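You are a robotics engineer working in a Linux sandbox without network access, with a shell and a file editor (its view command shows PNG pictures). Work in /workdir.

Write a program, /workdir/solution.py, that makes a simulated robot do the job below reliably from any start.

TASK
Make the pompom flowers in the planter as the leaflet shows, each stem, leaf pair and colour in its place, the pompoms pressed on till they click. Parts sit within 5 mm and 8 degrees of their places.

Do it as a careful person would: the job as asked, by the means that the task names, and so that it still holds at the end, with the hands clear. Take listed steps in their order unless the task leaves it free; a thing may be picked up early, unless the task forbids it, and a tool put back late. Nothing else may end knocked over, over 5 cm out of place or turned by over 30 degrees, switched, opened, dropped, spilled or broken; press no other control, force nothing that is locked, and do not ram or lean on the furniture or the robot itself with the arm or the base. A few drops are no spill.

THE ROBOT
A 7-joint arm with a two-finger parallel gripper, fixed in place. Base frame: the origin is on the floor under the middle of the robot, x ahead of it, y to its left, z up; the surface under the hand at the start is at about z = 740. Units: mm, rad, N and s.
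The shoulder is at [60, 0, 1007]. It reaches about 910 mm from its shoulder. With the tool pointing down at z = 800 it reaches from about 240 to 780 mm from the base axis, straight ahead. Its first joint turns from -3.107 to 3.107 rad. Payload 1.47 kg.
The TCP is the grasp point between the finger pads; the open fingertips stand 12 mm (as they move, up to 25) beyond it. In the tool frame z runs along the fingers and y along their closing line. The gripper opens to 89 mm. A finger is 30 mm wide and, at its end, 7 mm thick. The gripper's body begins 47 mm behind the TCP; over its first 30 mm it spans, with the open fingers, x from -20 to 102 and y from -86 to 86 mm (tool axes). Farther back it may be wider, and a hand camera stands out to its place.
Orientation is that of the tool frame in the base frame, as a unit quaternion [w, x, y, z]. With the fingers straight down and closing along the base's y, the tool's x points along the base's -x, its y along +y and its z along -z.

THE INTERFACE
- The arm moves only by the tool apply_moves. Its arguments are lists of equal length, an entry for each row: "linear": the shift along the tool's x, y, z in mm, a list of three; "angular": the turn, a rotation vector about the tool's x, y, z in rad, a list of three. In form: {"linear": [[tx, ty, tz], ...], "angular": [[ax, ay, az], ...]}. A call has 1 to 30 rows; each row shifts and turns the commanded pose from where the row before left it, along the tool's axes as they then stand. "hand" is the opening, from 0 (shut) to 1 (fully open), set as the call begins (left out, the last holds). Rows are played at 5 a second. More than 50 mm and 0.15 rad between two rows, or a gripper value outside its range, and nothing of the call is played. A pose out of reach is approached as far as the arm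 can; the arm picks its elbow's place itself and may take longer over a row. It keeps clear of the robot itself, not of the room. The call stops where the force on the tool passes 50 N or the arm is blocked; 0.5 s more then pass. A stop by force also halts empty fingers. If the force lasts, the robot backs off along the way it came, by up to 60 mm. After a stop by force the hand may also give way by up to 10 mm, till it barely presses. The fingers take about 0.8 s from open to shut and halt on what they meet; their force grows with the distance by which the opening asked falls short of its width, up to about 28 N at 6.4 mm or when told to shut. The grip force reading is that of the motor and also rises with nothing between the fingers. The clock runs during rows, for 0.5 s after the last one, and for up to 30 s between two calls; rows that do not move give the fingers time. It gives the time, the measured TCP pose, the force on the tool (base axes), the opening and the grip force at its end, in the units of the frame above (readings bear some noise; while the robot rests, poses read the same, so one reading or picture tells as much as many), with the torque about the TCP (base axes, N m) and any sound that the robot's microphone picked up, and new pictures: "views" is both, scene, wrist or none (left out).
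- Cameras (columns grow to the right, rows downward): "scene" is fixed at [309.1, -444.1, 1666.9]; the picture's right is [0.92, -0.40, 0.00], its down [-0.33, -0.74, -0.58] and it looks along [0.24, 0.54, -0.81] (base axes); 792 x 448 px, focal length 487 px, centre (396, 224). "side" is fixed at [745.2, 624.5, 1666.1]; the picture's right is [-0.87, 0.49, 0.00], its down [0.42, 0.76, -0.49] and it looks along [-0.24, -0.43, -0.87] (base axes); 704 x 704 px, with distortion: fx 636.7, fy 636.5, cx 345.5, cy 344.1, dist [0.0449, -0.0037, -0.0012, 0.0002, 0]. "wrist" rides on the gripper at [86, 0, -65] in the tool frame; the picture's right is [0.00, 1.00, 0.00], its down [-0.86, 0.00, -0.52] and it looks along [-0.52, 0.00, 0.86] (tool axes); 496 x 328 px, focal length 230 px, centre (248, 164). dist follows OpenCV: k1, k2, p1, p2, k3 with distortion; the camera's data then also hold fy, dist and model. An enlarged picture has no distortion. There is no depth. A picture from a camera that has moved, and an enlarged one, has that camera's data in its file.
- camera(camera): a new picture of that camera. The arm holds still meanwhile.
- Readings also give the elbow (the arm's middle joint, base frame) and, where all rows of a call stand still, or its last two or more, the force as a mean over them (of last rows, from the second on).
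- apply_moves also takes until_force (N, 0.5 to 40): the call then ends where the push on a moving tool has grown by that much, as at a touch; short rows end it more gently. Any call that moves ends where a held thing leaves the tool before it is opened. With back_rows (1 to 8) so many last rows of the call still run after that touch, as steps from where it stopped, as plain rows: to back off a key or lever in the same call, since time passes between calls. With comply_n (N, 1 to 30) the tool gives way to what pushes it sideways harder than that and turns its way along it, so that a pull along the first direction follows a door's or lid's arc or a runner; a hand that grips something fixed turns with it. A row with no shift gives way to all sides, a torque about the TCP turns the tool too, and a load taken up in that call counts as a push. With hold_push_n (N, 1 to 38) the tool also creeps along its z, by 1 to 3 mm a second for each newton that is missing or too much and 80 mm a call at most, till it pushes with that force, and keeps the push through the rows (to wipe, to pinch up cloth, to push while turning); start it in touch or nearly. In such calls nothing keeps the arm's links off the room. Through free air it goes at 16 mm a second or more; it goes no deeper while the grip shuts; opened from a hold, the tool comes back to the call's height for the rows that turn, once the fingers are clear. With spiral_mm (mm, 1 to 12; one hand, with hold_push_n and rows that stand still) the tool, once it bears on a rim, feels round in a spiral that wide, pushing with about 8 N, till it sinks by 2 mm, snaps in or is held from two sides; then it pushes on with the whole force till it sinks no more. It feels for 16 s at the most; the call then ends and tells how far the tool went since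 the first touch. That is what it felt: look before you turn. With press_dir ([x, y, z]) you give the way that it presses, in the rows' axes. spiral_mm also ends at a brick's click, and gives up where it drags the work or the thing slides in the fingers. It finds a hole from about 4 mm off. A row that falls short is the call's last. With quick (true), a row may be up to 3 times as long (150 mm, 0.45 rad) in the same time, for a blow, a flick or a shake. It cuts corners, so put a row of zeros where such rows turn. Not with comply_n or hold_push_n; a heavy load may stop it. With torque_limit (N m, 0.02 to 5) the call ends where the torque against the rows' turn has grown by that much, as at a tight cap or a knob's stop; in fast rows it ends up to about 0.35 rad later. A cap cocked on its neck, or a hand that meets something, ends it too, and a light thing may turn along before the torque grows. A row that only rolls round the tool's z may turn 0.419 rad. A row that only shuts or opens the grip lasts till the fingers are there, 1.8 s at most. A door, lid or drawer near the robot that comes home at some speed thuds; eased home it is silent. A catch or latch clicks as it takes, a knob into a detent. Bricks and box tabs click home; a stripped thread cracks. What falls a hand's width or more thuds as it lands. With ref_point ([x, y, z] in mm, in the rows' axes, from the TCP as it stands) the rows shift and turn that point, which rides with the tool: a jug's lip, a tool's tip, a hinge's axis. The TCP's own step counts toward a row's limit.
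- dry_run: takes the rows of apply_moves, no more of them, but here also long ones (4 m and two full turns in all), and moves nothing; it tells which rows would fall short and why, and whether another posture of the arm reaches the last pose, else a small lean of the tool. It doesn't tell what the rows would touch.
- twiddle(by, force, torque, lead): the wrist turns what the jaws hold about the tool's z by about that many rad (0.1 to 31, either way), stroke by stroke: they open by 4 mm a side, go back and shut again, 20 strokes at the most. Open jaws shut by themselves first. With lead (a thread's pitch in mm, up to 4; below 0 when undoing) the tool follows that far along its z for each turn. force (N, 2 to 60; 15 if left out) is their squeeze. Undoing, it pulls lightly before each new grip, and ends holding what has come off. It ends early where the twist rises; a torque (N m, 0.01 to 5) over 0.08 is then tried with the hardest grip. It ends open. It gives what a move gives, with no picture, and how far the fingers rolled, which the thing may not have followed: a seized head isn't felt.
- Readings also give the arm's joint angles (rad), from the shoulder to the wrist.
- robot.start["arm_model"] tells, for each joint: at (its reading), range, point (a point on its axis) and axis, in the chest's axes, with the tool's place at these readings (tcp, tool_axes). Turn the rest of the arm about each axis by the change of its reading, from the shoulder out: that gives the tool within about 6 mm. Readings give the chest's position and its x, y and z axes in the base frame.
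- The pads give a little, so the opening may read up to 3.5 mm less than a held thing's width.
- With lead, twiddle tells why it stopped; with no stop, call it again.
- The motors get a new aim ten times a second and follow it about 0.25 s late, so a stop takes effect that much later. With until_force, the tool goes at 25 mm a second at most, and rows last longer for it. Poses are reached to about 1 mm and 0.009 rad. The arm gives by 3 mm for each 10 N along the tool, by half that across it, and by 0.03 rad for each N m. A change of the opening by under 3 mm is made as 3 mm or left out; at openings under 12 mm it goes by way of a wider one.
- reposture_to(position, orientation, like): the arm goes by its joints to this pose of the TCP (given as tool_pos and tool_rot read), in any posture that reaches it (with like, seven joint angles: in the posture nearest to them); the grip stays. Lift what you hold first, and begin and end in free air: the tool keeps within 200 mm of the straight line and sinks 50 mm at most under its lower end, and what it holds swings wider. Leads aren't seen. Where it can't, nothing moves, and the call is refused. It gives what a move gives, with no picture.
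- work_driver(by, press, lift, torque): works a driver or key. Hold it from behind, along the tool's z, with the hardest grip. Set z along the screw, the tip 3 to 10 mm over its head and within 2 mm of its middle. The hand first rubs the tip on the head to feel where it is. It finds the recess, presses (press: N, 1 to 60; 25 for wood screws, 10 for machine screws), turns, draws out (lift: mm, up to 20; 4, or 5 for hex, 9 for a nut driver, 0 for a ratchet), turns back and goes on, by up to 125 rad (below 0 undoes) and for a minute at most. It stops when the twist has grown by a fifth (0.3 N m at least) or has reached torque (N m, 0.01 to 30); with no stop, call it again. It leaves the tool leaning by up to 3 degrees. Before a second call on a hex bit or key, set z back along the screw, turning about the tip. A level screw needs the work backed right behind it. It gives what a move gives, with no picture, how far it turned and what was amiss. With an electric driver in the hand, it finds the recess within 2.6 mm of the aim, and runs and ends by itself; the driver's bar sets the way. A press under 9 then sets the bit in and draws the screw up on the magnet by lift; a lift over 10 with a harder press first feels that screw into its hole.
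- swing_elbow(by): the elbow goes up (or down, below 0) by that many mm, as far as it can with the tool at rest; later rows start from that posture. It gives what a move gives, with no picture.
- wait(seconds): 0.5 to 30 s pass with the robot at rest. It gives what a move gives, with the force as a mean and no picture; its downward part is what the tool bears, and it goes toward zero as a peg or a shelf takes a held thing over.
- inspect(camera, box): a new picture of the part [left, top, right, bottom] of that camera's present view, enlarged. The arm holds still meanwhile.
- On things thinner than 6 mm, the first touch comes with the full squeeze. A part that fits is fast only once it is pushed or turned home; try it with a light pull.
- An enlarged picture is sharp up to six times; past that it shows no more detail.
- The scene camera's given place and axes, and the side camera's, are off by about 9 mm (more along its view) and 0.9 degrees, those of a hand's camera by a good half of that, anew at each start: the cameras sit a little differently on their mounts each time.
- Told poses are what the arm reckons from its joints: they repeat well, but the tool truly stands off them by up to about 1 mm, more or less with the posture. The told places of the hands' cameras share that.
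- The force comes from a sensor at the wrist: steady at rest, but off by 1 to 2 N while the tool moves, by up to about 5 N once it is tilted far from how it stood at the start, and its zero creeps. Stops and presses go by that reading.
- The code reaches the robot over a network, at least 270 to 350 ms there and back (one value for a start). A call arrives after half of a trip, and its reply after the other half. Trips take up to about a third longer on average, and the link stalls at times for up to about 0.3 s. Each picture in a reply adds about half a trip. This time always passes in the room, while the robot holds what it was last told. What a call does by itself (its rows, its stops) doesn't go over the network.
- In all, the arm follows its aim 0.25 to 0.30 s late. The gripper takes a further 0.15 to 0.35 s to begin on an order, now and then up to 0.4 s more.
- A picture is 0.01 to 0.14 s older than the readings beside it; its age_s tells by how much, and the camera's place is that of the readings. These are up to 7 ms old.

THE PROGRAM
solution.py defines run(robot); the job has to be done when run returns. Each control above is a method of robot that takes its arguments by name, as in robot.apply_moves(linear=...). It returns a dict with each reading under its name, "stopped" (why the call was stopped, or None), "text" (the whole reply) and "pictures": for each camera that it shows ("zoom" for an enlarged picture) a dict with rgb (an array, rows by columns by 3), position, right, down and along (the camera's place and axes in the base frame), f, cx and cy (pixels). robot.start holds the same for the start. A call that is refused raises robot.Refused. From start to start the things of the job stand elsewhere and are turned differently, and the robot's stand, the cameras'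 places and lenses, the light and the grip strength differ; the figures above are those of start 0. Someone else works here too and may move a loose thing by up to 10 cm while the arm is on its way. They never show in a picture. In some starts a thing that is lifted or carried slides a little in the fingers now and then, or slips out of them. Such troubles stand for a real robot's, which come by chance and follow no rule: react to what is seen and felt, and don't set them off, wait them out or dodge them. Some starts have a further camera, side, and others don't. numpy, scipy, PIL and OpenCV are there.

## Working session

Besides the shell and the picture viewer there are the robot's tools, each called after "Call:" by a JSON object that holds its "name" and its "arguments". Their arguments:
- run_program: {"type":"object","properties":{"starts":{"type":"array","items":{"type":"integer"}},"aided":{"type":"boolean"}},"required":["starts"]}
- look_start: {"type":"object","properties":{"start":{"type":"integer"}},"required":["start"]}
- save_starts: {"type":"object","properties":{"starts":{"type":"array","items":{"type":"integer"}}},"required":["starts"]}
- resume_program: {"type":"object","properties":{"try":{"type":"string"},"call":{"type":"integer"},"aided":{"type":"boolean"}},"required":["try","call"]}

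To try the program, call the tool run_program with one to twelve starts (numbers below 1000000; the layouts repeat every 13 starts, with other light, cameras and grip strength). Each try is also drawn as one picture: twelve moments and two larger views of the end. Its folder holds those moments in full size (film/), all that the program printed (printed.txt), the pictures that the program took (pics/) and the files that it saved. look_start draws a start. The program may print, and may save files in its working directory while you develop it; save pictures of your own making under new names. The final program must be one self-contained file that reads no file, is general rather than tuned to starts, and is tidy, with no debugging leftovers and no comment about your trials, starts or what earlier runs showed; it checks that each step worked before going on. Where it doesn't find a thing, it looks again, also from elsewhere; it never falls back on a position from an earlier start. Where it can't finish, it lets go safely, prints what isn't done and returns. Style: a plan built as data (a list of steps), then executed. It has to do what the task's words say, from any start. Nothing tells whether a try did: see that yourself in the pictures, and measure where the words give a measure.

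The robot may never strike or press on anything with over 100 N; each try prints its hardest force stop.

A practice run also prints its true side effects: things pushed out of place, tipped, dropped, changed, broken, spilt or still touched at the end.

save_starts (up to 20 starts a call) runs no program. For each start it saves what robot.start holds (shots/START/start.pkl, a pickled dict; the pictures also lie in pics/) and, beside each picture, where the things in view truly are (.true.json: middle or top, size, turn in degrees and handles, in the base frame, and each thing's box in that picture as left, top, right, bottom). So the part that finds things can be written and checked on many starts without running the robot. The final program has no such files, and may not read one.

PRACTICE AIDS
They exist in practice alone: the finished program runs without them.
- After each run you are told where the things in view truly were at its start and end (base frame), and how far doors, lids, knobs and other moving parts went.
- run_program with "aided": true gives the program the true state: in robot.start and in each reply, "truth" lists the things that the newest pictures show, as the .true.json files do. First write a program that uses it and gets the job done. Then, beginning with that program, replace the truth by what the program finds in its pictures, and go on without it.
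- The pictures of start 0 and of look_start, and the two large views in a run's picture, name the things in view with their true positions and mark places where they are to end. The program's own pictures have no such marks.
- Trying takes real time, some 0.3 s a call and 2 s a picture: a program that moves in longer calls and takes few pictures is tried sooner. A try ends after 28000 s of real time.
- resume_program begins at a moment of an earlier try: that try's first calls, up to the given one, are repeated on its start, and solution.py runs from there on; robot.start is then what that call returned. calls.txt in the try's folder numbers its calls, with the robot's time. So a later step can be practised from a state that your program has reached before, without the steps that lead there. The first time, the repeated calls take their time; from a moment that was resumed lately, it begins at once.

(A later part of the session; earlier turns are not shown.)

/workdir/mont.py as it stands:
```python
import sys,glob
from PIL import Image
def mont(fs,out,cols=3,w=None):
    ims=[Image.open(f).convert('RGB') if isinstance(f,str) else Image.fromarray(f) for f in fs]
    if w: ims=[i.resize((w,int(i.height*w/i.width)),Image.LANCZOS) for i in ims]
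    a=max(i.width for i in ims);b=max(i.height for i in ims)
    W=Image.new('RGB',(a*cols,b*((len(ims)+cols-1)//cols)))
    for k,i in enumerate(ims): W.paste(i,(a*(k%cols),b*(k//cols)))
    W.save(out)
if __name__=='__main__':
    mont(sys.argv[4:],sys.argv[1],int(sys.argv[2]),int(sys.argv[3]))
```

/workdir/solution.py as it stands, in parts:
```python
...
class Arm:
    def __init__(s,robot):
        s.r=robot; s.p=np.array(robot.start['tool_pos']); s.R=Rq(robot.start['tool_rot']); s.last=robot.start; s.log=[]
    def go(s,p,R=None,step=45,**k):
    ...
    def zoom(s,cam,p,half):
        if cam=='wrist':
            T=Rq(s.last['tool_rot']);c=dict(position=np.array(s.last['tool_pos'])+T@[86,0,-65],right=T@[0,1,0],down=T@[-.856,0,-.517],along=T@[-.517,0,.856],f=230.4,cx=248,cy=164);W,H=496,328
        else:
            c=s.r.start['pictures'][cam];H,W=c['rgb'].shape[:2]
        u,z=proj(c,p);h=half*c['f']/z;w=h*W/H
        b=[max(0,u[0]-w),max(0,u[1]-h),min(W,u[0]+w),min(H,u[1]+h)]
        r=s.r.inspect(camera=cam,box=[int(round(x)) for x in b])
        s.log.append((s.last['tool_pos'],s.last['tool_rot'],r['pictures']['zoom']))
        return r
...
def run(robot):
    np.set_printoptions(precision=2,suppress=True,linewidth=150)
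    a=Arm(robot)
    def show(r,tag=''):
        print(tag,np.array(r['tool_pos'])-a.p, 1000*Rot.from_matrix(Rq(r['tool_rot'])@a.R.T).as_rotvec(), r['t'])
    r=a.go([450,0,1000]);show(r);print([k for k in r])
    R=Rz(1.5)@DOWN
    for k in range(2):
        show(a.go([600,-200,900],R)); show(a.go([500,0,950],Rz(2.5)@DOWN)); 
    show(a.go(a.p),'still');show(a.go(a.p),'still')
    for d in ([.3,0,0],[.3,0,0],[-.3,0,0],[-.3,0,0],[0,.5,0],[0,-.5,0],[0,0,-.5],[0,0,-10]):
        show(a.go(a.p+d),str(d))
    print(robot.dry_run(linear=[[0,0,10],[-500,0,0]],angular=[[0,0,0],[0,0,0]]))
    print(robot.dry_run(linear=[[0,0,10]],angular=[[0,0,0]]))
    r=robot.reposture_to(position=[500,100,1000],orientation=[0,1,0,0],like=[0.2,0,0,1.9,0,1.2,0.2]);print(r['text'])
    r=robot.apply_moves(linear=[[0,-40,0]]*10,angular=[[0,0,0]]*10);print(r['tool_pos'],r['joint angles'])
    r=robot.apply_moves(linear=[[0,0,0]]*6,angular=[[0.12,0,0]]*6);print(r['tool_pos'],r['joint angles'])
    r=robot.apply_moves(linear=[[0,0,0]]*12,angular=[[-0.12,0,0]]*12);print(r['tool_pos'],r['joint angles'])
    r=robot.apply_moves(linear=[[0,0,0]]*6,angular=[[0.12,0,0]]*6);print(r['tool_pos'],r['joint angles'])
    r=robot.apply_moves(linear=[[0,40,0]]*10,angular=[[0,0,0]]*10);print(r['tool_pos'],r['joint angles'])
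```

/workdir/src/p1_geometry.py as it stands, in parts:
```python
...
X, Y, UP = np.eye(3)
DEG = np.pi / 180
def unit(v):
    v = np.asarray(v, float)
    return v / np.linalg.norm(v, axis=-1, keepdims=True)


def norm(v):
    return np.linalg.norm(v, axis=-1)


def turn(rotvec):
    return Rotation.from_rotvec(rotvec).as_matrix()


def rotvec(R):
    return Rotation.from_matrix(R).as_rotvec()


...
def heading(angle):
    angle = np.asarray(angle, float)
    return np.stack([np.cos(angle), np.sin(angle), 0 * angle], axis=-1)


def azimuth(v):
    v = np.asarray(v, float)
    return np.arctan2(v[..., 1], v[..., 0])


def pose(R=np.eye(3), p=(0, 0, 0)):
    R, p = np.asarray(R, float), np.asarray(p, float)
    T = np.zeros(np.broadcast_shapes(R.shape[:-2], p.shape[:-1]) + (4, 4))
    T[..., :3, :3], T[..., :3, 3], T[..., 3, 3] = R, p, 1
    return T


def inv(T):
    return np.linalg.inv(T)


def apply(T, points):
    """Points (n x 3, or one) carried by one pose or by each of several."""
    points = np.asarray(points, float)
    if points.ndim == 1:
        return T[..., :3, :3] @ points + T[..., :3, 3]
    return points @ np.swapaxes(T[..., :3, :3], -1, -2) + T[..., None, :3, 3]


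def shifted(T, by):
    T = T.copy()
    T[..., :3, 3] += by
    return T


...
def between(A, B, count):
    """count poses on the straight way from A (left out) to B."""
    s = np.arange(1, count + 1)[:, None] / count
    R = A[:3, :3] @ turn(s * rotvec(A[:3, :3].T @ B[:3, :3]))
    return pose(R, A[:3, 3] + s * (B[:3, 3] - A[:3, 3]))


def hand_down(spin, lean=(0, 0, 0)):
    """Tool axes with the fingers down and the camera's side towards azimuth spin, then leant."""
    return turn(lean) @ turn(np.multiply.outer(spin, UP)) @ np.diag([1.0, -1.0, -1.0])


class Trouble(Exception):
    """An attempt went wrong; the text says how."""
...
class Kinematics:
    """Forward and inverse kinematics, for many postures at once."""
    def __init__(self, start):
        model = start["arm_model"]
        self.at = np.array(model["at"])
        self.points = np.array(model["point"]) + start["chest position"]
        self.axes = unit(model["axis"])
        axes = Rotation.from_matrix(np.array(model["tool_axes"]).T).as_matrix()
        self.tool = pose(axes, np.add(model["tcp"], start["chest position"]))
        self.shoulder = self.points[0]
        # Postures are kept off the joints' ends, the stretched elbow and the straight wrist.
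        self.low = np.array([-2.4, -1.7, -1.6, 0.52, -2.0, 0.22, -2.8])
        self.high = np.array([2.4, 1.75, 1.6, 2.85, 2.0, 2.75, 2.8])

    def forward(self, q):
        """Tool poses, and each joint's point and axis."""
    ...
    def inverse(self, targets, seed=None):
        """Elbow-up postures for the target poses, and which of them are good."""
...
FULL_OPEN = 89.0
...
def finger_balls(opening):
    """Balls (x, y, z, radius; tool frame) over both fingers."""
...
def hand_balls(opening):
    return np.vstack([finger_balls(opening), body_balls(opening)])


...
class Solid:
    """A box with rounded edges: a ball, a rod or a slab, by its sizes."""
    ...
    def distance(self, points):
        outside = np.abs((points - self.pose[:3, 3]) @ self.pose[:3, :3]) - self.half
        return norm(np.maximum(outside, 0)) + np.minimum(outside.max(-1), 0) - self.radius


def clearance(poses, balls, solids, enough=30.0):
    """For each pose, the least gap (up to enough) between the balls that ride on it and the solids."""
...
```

```bash
cd /workdir/src; sed -i 's/self.low = np.array(\[-2.4, -1.7, -1.6, 0.52, -2.0, 0.22, -2.8\])/self.low = np.array([-2.4, -1.7, -1.6, 0.52, -2.0, -0.3, -2.8])/; s/the stretched elbow and the straight wrist/the stretched elbow and the overturned wrist/' p1_geometry.py
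cat > p2_arm.py <<'EOF'


# ---------------------------------------------------------------- moving the arm

NO_LOAD = np.zeros((0, 4))
STILL = {"linear": [[0, 0, 0]], "angular": [[0, 0, 0]]}


class Arm:
    """Moves the tool. Every move is reckoned from the pose last read."""

    def __init__(self, robot, obstacles):
        self.robot, self.obstacles = robot, obstacles
        self.kinematics = Kinematics(robot.start)
        self.load = NO_LOAD
        self.note(robot.start)
        self.rest_force = self.force

    def note(self, reply):
        w, x, y, z = reply["tool_rot"]
        self.pose = pose(Rotation.from_quat([x, y, z, w]).as_matrix(), reply["tool_pos"])
        self.joints = np.array(reply["joint angles"])
        self.opening = reply["opening"]
        self.force = np.array(reply["wrist_force"])
        self.reply = reply
        return reply

    def play(self, path, **options):
        """Runs through the poses of path, a row each, till a call is stopped."""
        steps = inv(np.concatenate([self.pose[None], path[:-1]])) @ path
        for part in np.array_split(steps, -(-len(steps) // 30)):
            reply = self.note(self.robot.apply_moves(
                linear=part[:, :3, 3].tolist(), angular=rotvec(part[:, :3, :3]).tolist(), **options))
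            if reply["stopped"]:
                break
        return reply

    def line(self, target, step=30.0, **options):
        gap = inv(self.pose) @ target
        rows = np.ceil(max(norm(gap[:3, 3]) / step, norm(rotvec(gap[:3, :3])) / 0.13, 1))
        return self.play(between(self.pose, target, int(rows)), **options)

    def shift(self, by, step=30.0, **options):
        return self.line(shifted(self.pose, by), step, **options)

    def settle(self, target, within=0.3):
        """Goes to a pose close by and takes out what the arm misses it by."""
        for _ in range(4):
            if self.line(target)["stopped"]:
                raise Trouble("the hand met something")
            miss = inv(self.pose) @ target
            if norm(miss[:3, 3]) < within and norm(rotvec(miss[:3, :3])) < 0.005:
                break

    def jaws(self, opening):
        """Drives the fingers to an opening and gives the one they come to."""
        self.note(self.robot.apply_moves(hand=float(np.clip(opening / FULL_OPEN, 0, 1)), **STILL))
        for _ in range(4):
            before = self.opening
            self.note(self.robot.apply_moves(**STILL))
            if abs(self.opening - before) < 0.3:
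                break
        return self.opening

    def gaps(self, poses, postures, opening=None, solids=None, enough=60.0):
        """The room left round hand, load and forearm at each pose."""
        solids = self.obstacles() if solids is None else solids
        balls = np.vstack([hand_balls(self.opening if opening is None else opening), self.load])
        return np.minimum(clearance(poses, balls, solids, enough), self.forearm_gaps(postures, solids))

    def forearm_gaps(self, postures, solids):
        centres, radii = self.kinematics.balls(postures)
        return np.min([(solid.distance(centres) - radii).min(1) for solid in solids], axis=0)

    def raised(self, T, q, height):
        """A posture with the tool above T, at that height, drawn in as far as need be."""
        inward = -unit((T[:3, 3] - self.kinematics.shoulder) * [1, 1, 0])
        lift = max(0.0, height - T[2, 3]) * UP
        tries = np.array([shifted(T, lift + pull * inward) for pull in (0, 30, 60, 100, 150, 220, -60, -120)])
        postures, good = self.kinematics.inverse(tries, q)
        return postures[np.argmax(good)] if good.any() else q

    def route(self, corners):
        """Poses and postures along straight ways in joint space, a row apart."""
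        postures = []
        for a, b in zip(corners[:-1], corners[1:]):
            probe = self.kinematics.forward(np.linspace(a, b, 13))[0]
            steps = inv(probe[:-1]) @ probe[1:]
            rows = 12 * max(norm(steps[:, :3, 3]).max() / 42, norm(rotvec(steps[:, :3, :3])).max() / 0.13)
            if rows > 0.02:
                postures += list(np.linspace(a, b, int(np.ceil(rows)) + 1)[1:])
        postures = np.array(postures or [corners[-1]])
        return self.kinematics.forward(postures)[0], postures

    def travel(self, target):
        """Takes the tool to a pose in free air, by the lowest way that leaves room."""
        goal, good = self.kinematics.inverse(target)
        if not good[0]:
            raise Trouble("a pose is out of reach")
        here, goal = self.joints, goal[0]
        ends = self.gaps(np.array([self.pose, target]), np.array([here, goal]))
        best = (-np.inf, None)
        for height in (0, 840, 890, 940, 990, 1040, 1090, 1140):
            path, postures = self.route([here, self.raised(self.pose, here, height),
                                         self.raised(target, goal, height), goal])
            way = np.cumsum(norm(np.diff(path[:, :3, 3], axis=0, prepend=self.pose[None, :3, 3])))
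            wanted = np.minimum(45, np.minimum(ends[0] + 0.1 * way, ends[1] + 0.1 * (way[-1] - way)) - 4)
            gaps = self.gaps(path, postures)
            spare = (gaps - wanted).min() - 100 * (gaps.min() < min(ends.min() - 4, 6))
            best = max(best, (spare, path), key=lambda b: b[0])
            if spare >= 0:
                break
        if best[0] < -60:
            raise Trouble("no clear way")
        path = best[1].copy()
        path[-1] = target
        if self.play(path)["stopped"]:
            raise Trouble("stopped on the way: " + self.reply["stopped"])
        if norm(self.pose[:3, 3] - target[:3, 3]) > 12:
            raise Trouble("fell short of a pose")

    def square_up(self, target):
        """Changes to the elbow-up posture at a pose high over the table."""
        x, y, z, w = Rotation.from_matrix(target[:3, :3]).as_quat()
        like = self.kinematics.inverse(target)[0][0]
        self.note(self.robot.reposture_to(position=target[:3, 3].tolist(), orientation=[w, x, y, z],
                                          like=like.tolist()))


# ---------------------------------------------------------------- pictures

@dataclass
class View:
    """A picture with its camera. The camera's frame is right, down, along."""
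    rgb: np.ndarray
    told: np.ndarray
    f: float
    centre: np.ndarray
    pose: np.ndarray
    opening: float = FULL_OPEN

    @classmethod
    def of(cls, picture, correction=np.eye(4), opening=FULL_OPEN):
        axes = np.array([picture["right"], picture["down"], picture["along"]]).T
        told = pose(Rotation.from_matrix(axes).as_matrix(), picture["position"])
        centre = np.array([picture["cx"], picture["cy"]]) - 0.5
        return cls(np.asarray(picture["rgb"]), told, picture["f"], centre, told @ correction, opening)

    @property
    def place(self):
        return self.pose[:3, 3]

    @property
    def size(self):
        return np.array(self.rgb.shape[1::-1])

    def project(self, points):
        local = (np.asarray(points, float) - self.place) @ self.pose[:3, :3]
        return self.centre + self.f * local[..., :2] / np.maximum(local[..., 2:], 1.0)

    def scale(self, point):
        """Pixels per mm at a point."""
        return self.f / ((np.asarray(point) - self.place) @ self.pose[:3, 2])

    def ray(self, pixels):
        flat = (np.asarray(pixels, float) - self.centre) / self.f
        return unit(np.concatenate([flat, np.ones_like(flat[..., :1])], -1) @ self.pose[:3, :3].T)

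    def at_height(self, pixels, z):
        rays = self.ray(pixels)
        return self.place + rays * (z - self.place[2]) / np.minimum(rays[..., 2:], -1e-3)

    def shows(self, points, border=0.0):
        pixels = self.project(points)
        return np.all((pixels >= border) & (pixels <= self.size - 1 - border), axis=-1)


class Eye:
    """The hand camera: where to take it for a look, and its enlarged pictures."""

    def __init__(self, arm):
        self.arm = arm
        self.lens = View.of(arm.robot.start["pictures"]["wrist"])
        self.told_mount = inv(arm.pose) @ self.lens.told
        self.correction = np.eye(4)

    @property
    def mount(self):
        """The camera's pose in the tool frame."""
        return self.told_mount @ self.correction

    def tool_of(self, view):
        return view.told @ inv(self.told_mount)

    def picture(self):
        reply = self.arm.robot.camera(camera="wrist")
        return View.of(reply["pictures"]["wrist"], self.correction, self.arm.opening)

    def close_up(self, points, border):
        """An enlarged picture that shows the points with border mm round them."""
        points, lens = np.atleast_2d(points), self.lens
        lens.pose = self.arm.pose @ self.mount
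        pixels, spare = lens.project(points) + 0.5, border * lens.scale(points)[:, None]
        low, high = (pixels - spare).min(0), (pixels + spare).max(0)
        size = lens.size * np.clip(((high - low) / lens.size).max(), 1 / 6, 1)
        corner = np.clip((low + high - size) / 2, 0, lens.size - size)
        reply = self.arm.robot.inspect(camera="wrist", box=np.r_[corner, corner + size].round().astype(int).tolist())
        return View.of(reply["pictures"]["zoom"], self.correction, self.arm.opening)

    def viewpoint(self, point, radius, directions, distance, blockers=()):
        """The tool pose nearest at hand from which the camera, standing off in one of the
        directions, has a free view of the ball at point. None if there is none."""
        arm, mount = self.arm, self.mount
        places = point + distance * unit(np.atleast_2d(directions))
        places = places[[self.in_sight(place, point, radius, blockers) for place in places]]
        outward = np.cross(unit((point - arm.kinematics.shoulder) * [1, 1, 0]), UP)
        across = np.cross(UP, outward)
        leans = [0 * UP, 0.3 * outward, 0.6 * outward, -0.4 * outward, 0.45 * across, -0.45 * across]
        axes = np.concatenate([hand_down(np.arange(0, 360, 20) * DEG, lean) for lean in leans])
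        poses = pose(axes[None], places[:, None] - axes @ mount[:3, 3]).reshape(-1, 4, 4)
        seen = apply(inv(poses @ mount), point)
        flat = seen[:, :2] / np.maximum(seen[:, 2:], 1.0)
        edge = self.lens.centre / self.lens.f - 1.25 * radius / distance
        sight = unit(apply(inv(poses), point) - mount[:3, 3])
        balls = np.vstack([finger_balls(arm.opening), arm.load])
        to_balls = balls[:, :3] - mount[:3, 3]
        apart = np.arccos(np.clip(sight @ unit(to_balls).T, -1, 1)) - balls[:, 3] / norm(to_balls)
        keep = np.all(np.abs(flat) < edge, 1) & (apart.min(1) > radius / distance + 0.04)
        poses, flat = poses[keep], flat[keep]
        if not len(poses):
            return None
        postures, good = arm.kinematics.inverse(poses)
        cost = np.abs(postures - arm.joints) @ [2, 2, 1, 1, 1, 1, 0.6] + 1.5 * norm(flat)
        for i in sorted(np.flatnonzero(good), key=lambda i: cost[i])[:60]:
            if arm.gaps(poses[i], postures[i])[0] > 22:
                return poses[i]
        return None

    @staticmethod
    def in_sight(place, point, radius, blockers):
        way = np.linspace(point + radius * unit(place - point), place, 40)
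        return all((solid.distance(way) > np.linspace(0.7 * radius, 2, 40)).all() for solid in blockers)

    def look(self, point, radius, directions, distance=220.0, blockers=()):
        """Goes and takes an enlarged picture of the ball at point; None if it can't be seen so."""
        target = self.viewpoint(point, radius, directions, distance, blockers)
        if target is None:
            return None
        self.arm.travel(target)
        return self.close_up(point, radius)


def from_above(azimuths, elevation):
    """Directions that rise by elevation towards the azimuths."""
    return heading(azimuths) * np.cos(elevation) + UP * np.sin(elevation)
EOF
cd /workdir; cat > dev_common.py <<'EOF'

import pickle, time as _time
def things(r,name):
    t=r['truth']
    t=t['things'] if isinstance(t,dict) else t
    return [x for x in t if x['name']==name]
def truth_solids(T):
    S=[Solid(pose(p=[600,0,640]),(1500,1500,100)),Solid(pose(p=[1090,0,900]),(100,1500,1000))]
    for t in T:
        R=turn(UP*t['yaw']*DEG);c=np.array(t['centre']);h=np.array(t['size'])/2
        if t['name']=='flower leaflet': continue
        S.append(Solid(pose(R,c),h+(5 if t['tilt'] else 0)))
    S.append(Solid(pose(turn([0,35*DEG,0]),[910,0,850]),(30,420,190)))
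    return S
EOF
cat > dev_collect.py <<'EOF'
def run(robot):
    T=robot.start['truth'];T=T['things'] if isinstance(T,dict) else T
    S=[truth_solids(T)+[Solid(pose(p=[600,0,800]),(300,700,105))]]
    arm=Arm(robot,lambda:S[0]);eye=Eye(arm)
    D={'start':{k:v for k,v in robot.start.items()},'views':[]}
    def keep(tag,v,t=None):
        if v is not None: D['views'].append((tag,v.__dict__.copy(),t,arm.pose,arm.joints))
        else: print('no view',tag,t)
    seen={}
    def upd(r):
        for t in (r['truth']['things'] if isinstance(r['truth'],dict) else r['truth']): seen[(t['name'],tuple(t['centre']))]=t
    upd(robot.start)
    arm.square_up(pose(hand_down(np.pi/2*np.sign(-arm.joints[6])),[480,arm.pose[1,3]*0.5,1060]))
    for x,y,s in ((520,110,-90),(520,-390,-90),(520,-170,90),(520,330,90)):
        arm.travel(pose(hand_down(s*DEG),[x,y+(86 if s<0 else -86),1060]))
        r=robot.camera(camera='wrist');upd(r);keep('survey',View.of(r['pictures']['wrist']))
    T=list(seen.values());D['truth']=T;S[0]=truth_solids(T)
    P=[t for t in T if t['name']=='wooden planter'][0];pc=np.array(P['centre'])+[0,0,25];ax=heading(P['yaw']*DEG)
    arm.jaws(89)
    for az,el in ((0,88),(90,55),(180,50),(270,55),(0,55),(135,40)):
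        azs=P['yaw']*DEG+np.array([az-15,az,az+15])*DEG
        tg=eye.viewpoint(pc,80,from_above(azs,el*DEG),230)
        if tg is None: print('no planter view',az,el);continue
        arm.travel(tg);keep('planter',eye.close_up([pc+112*ax,pc-112*ax],20),P)
    for t in sorted(T,key=lambda t:t['centre'][1]):
        c=np.array(t['centre']);b=azimuth(c)
        own=[s for s in S[0] if norm(s.pose[:3,3]-c)>1 and np.max(s.half)<160 and not (abs(s.half[2]-14)<.1 or abs(s.half[2]-10)<.1)]
        if t['name']=='leaf pair':
            for azs,el in ((b+np.pi+np.array([0.]),75),(b+np.array([100,120,140])*DEG,48),(b-np.array([100,120,140])*DEG,48)):
                keep('leaf',eye.look(c,40,from_above(azs,el*DEG),220,own),t)
        if t['name']=='pompom head':
            for azs,el in ((b+np.array([100,120,140,-100,-120,-140])*DEG,50),)+(((b+np.array([0,60,-60,180])*DEG,65),) if t['tilt'] else ()):
                keep('pompom',eye.look(c,32,from_above(azs,el*DEG),220,own),t)
    st=[t for t in T if t['name'].endswith(' stem')];c=np.mean([t['centre'] for t in st],0);ry=st[0]['yaw']*DEG
    for az in (ry-0.5,ry+np.pi+0.5):
        tg=eye.viewpoint(c,120,from_above(az+np.array([-.2,0,.2]),45*DEG),300)
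        if tg is None: print('no stems view');continue
        arm.travel(tg);keep('stems',eye.picture(),None)
        for t in st[:3]:
            keep('stem',eye.close_up([np.r_[t['centre'][:2],768],np.r_[t['centre'][:2],t['foot_top_z'][1]]],12),t)
    pickle.dump(D,open('data.pkl','wb'))
EOF
cat src/p1_geometry.py src/p2_arm.py dev_common.py dev_collect.py > solution.py
```

```text
(no output)
```

Call:
{"name": "run_program", "arguments": {"starts": [9], "aided": true}}

```text
start 9: the program ran to its end; ended at 156 s after 74 calls; force stops 0; side effects: none; picture: runs/008_start9/film.png
truly, at the start (base frame, mm): wooden planter middle [536.0, -3.0, 765.0], turned 152.0 degrees; medium stem middle [554.0, 206.0, 807.0], turned -87.0 degrees; leaf pair middle [557.0, 127.0, 749.0], turned -172.0 degrees; long stem middle [722.0, 216.0, 823.0], turned -87.0 degrees; leaf pair middle [640.0, 387.0, 752.0], turned -69.0 degrees; short stem middle [666.0, 213.0, 790.0], turned -87.0 degrees; long stem middle [498.0, 203.0, 823.0], turned -87.0 degrees; leaf pair middle [532.0, 369.0, 756.0], turned 95.0 degrees; medium stem middle [610.0, 210.0, 807.0], turned -87.0 degrees; leaf pair middle [732.0, 346.0, 756.0], turned -153.0 degrees; pompom head middle [517.0, -338.0, 766.0], turned -41.0 degrees; pompom head middle [574.0, -169.0, 761.0], turned 172.0 degrees; pompom head middle [632.0, -402.0, 766.0], turned -24.0 degrees; pompom head middle [791.0, -343.0, 760.0], turned -18.0 degrees; pompom head middle [501.0, -437.0, 766.0], turned 135.0 degrees; pompom board middle [565.0, -377.0, 750.0], turned -96.0 degrees
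truly, at the end (base frame, mm): wooden planter middle [536.0, -3.0, 765.0], turned 152.0 degrees; medium stem middle [554.0, 206.0, 807.0], turned -87.0 degrees; leaf pair middle [557.0, 127.0, 749.0], turned -172.0 degrees; long stem middle [722.0, 216.0, 823.0], turned -87.0 degrees; leaf pair middle [640.0, 387.0, 752.0], turned -69.0 degrees; short stem middle [666.0, 213.0, 790.0], turned -87.0 degrees; long stem middle [498.0, 203.0, 823.0], turned -87.0 degrees; leaf pair middle [532.0, 369.0, 756.0], turned 95.0 degrees; medium stem middle [610.0, 210.0, 807.0], turned -87.0 degrees; leaf pair middle [732.0, 346.0, 756.0], turned -153.0 degrees; pompom head middle [517.0, -338.0, 766.0], turned -41.0 degrees; pompom head middle [574.0, -169.0, 761.0], turned 172.0 degrees; pompom head middle [632.0, -402.0, 766.0], turned -24.0 degrees; pompom head middle [791.0, -343.0, 760.0], turned -18.0 degrees; pompom head middle [501.0, -437.0, 766.0], turned 135.0 degrees; stem board middle [606.0, 270.0, 754.0], turned -87.0 degrees
```

```bash
cd /workdir; cat > lib.py <<'EOF'
import pickle,glob,sys,time
from mont import mont
for _f in sorted(glob.glob('/workdir/src/p*.py')): exec(compile(open(_f).read(),_f,'exec'))
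np.set_printoptions(precision=2,suppress=True,linewidth=170)
def load(run):
    D=pickle.load(open(run+'/data.pkl','rb'))
    D['views']=[(tag,View(**v),t,p,q) for tag,v,t,p,q in D['views']]
    return D
EOF
python3 - <<'EOF'
exec(open('lib.py').read())
D=load('runs/008_start9')
print([v[0] for v in D['views']])
mont([v[1].rgb for v in D['views'] if v[0] in('survey','planter','stems')],'v/a.png',3)
mont([v[1].rgb for v in D['views'] if v[0] in('leaf','stem')],'v/b.png',4,400)
for tag,v,t,p,q in D['views'][:16]:
    M=inv(p)@v.told;print(tag,M[:3,3],1000*M[:3,2],1000*M[:3,0],q)
EOF
```

```text
['survey', 'survey', 'survey', 'survey', 'planter', 'planter', 'planter', 'planter', 'planter', 'planter', 'pompom', 'pompom', 'pompom', 'pompom', 'pompom', 'pompom', 'pompom', 'leaf', 'leaf', 'leaf', 'leaf', 'leaf', 'leaf', 'leaf', 'leaf', 'leaf', 'leaf', 'leaf', 'leaf', 'stems', 'stem', 'stem', 'stem', 'stems', 'stem', 'stem', 'stem']
survey [ 86.37  -0.76 -64.43] [-516.45   -0.03  856.32] [   1.05 1000.      0.67] [ 0.09  0.07  0.33  1.69 -0.03  1.38  2.  ]
survey [ 86.46  -0.4  -64.53] [-512.95    0.05  858.42] [  -2.08 1000.     -1.3 ] [-0.49  0.27 -0.12  1.45  0.04  1.43  0.96]
survey [ 86.21   0.59 -64.72] [-520.08    1.25  854.12] [   1.21 1000.     -0.73] [-0.63  0.16  0.13  1.58 -0.02  1.4  -2.06]
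survey [ 86.73   0.29 -64.87] [-517.66    0.74  855.59] [   0.74 1000.     -0.42] [-0.06  0.17  0.61  1.6  -0.1   1.4  -1.01]
planter [ 86.53   0.74 -64.39] [-520.67    0.14  853.76] [  -1.66 1000.     -1.17] [-0.61  0.2   0.35  1.97  0.41  1.15 -2.2 ]
planter [ 85.7   -0.21 -64.49] [-518.18   -0.23  855.27] [  3.28 999.99   2.26] [-0.35  0.18  0.02  1.98  0.45  1.18  2.59]
planter [ 86.45  -0.23 -64.23] [-514.07   -0.4   857.75] [  -2.42 1000.     -0.99] [-0.48  0.25  0.23  1.9   0.42  1.15 -0.12]
planter [ 86.66   0.62 -64.51] [-518.26    0.74  855.22] [  -1.53 1000.     -1.79] [-0.3   0.15  0.39  2.03 -0.07  0.97 -0.92]
planter [ 85.58   0.72 -64.38] [-519.9    -2.27  854.22] [  -1.72 1000.      1.61] [-0.35 -0.02  0.42  2.22  0.01  0.94 -2.38]
planter [ 86.78  -0.75 -64.03] [-514.78    2.34  857.32] [   3.02 1000.     -0.91] [-0.53  0.08  0.1   2.15  0.44  1.15  0.04]
pompom [ 86.76   0.33 -64.86] [-515.01    0.52  857.18] [  -1.53 1000.     -1.52] [-0.54  0.24 -0.04  2.22 -0.12  0.39 -0.13]
pompom [ 86.53  -0.33 -64.19] [-516.39    1.68  856.35] [ -2.17 999.99  -3.28] [-0.65  0.43  0.06  2.04 -0.42  0.08 -0.9 ]
pompom [ 86.35  -0.18 -64.07] [-517.53    2.59  855.66] [   0.75 1000.     -2.58] [-0.58  0.63  0.15  1.77 -0.35  0.16 -0.86]
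pompom [ 87.28   0.27 -64.44] [-516.63    1.54  856.21] [  -0.64 1000.     -2.18] [-0.74  0.6   0.21  1.77 -0.17  0.18 -0.78]
pompom [ 86.92   1.03 -64.04] [-517.67   -0.82  855.58] [  -1.37 1000.      0.13] [-0.83  0.2   0.3   2.21 -0.21  0.44 -1.06]
pompom [ 86.97   0.77 -65.01] [-517.31    2.13  855.79] [   0.2  1000.     -2.37] [-0.65  0.16  0.44  2.3  -0.23  0.41 -1.09]
```

View /workdir/v/a.png

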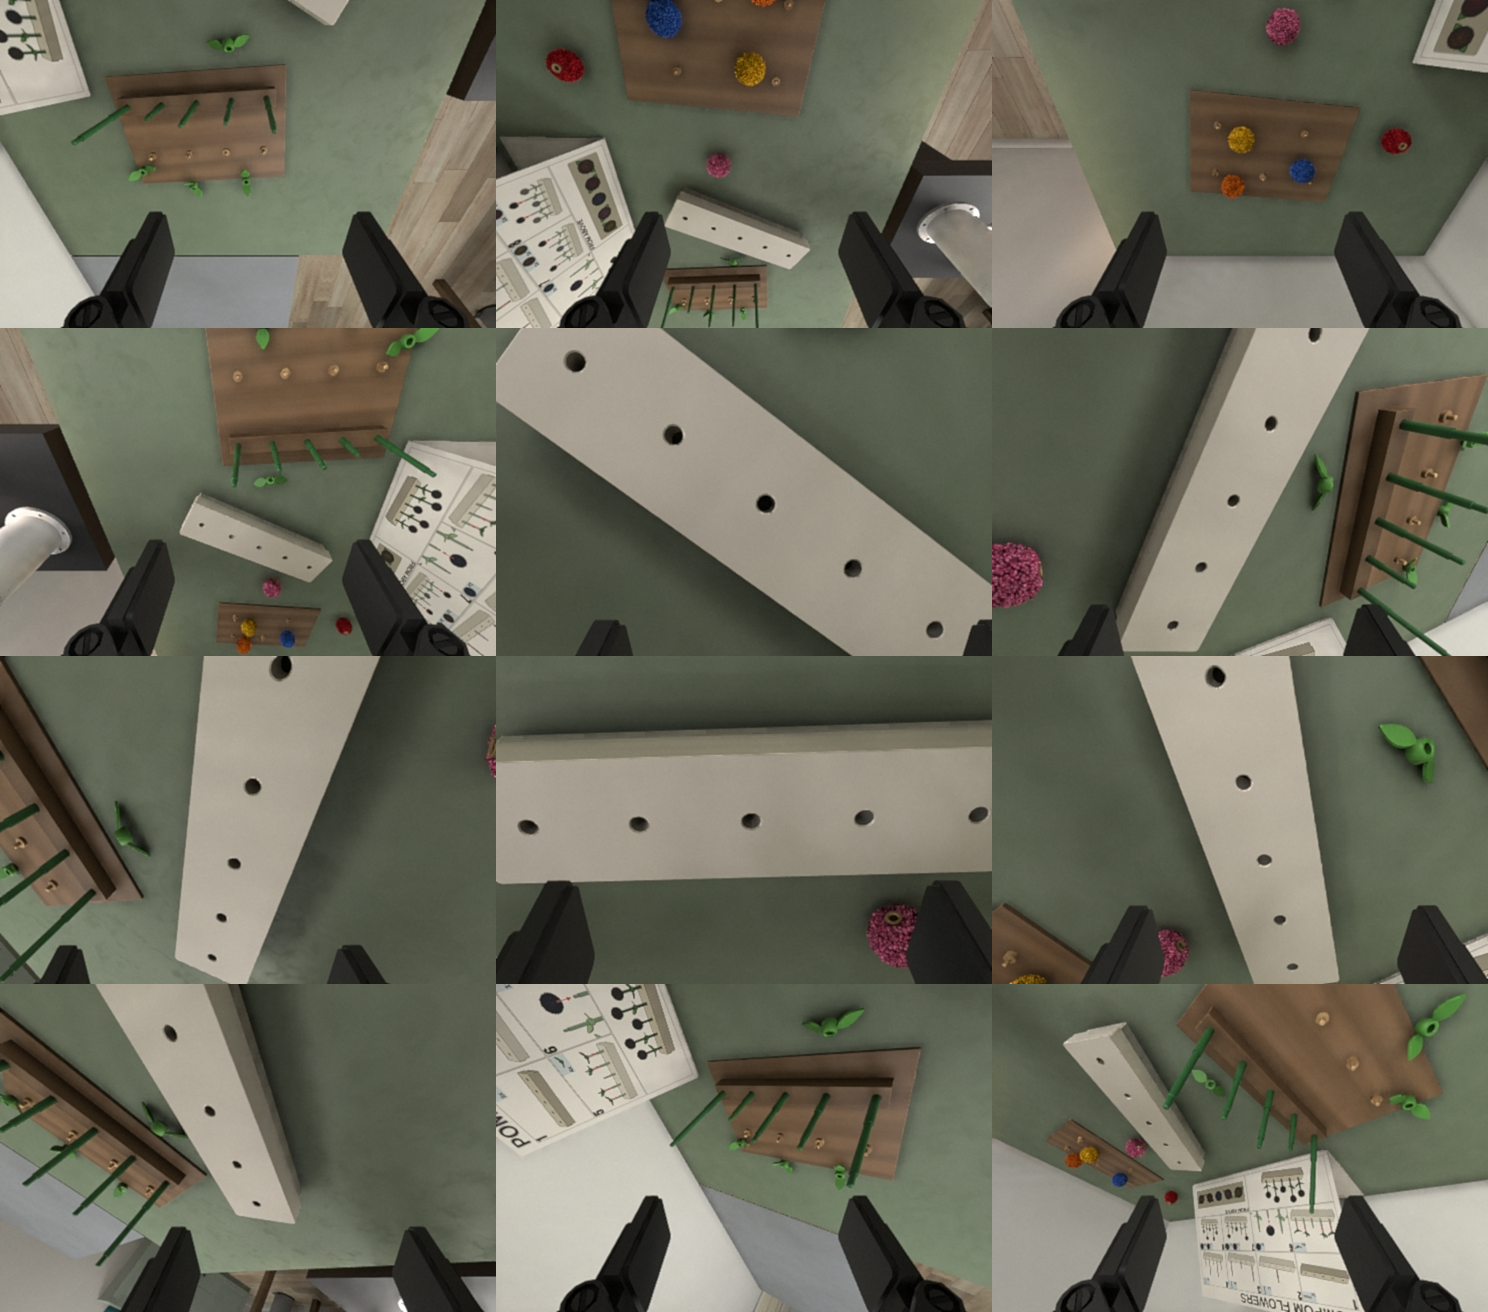

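View /workdir/v/b.png

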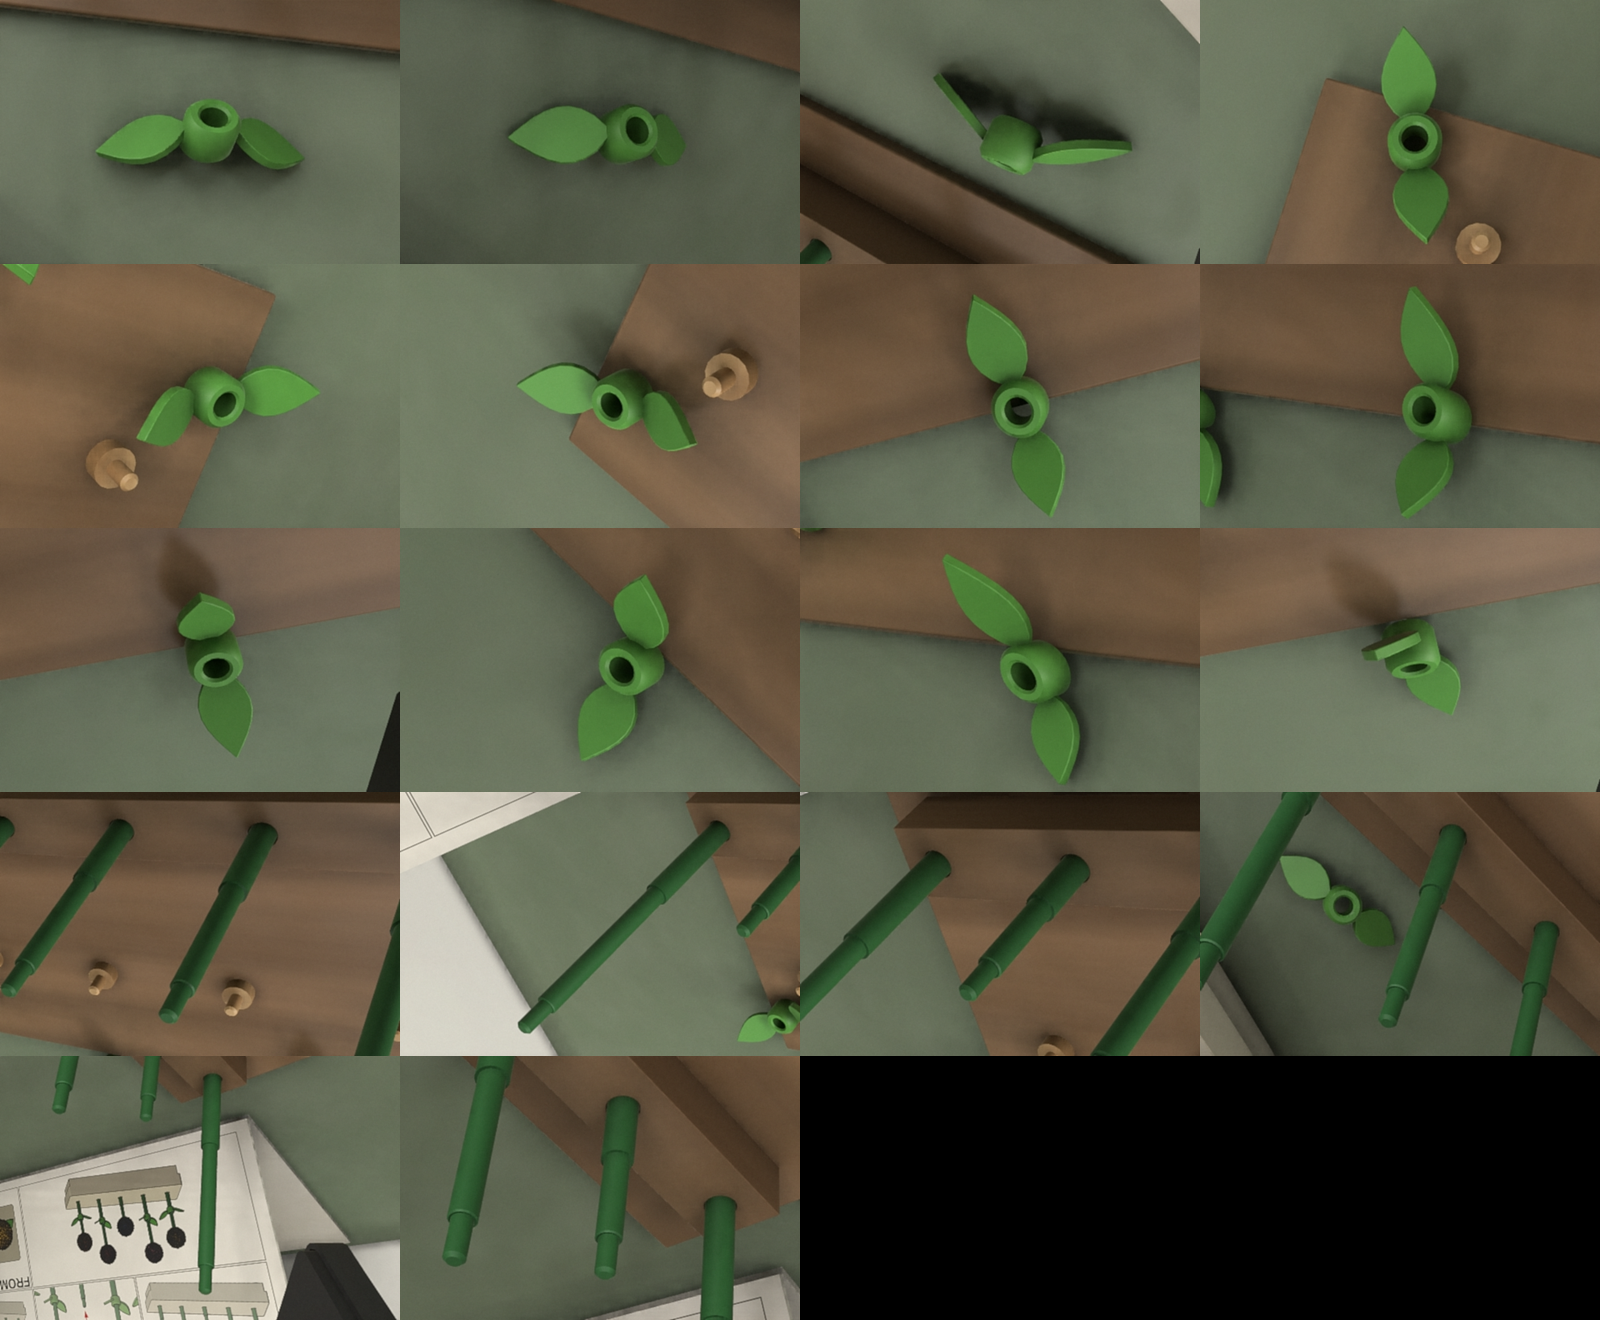

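```bash
cd /workdir; python3 - <<'EOF'
s=open('src/p2_arm.py').read()
s=s.replace("""        path = best[1].copy()
        path[-1] = target
""","""        path = np.concatenate([best[1][:-1], [target] * 4])
""")
open('src/p2_arm.py','w').write(s)
EOF
cat src/p1_geometry.py src/p2_arm.py dev_common.py dev_collect.py > solution.py
```

```text
(no output)
```

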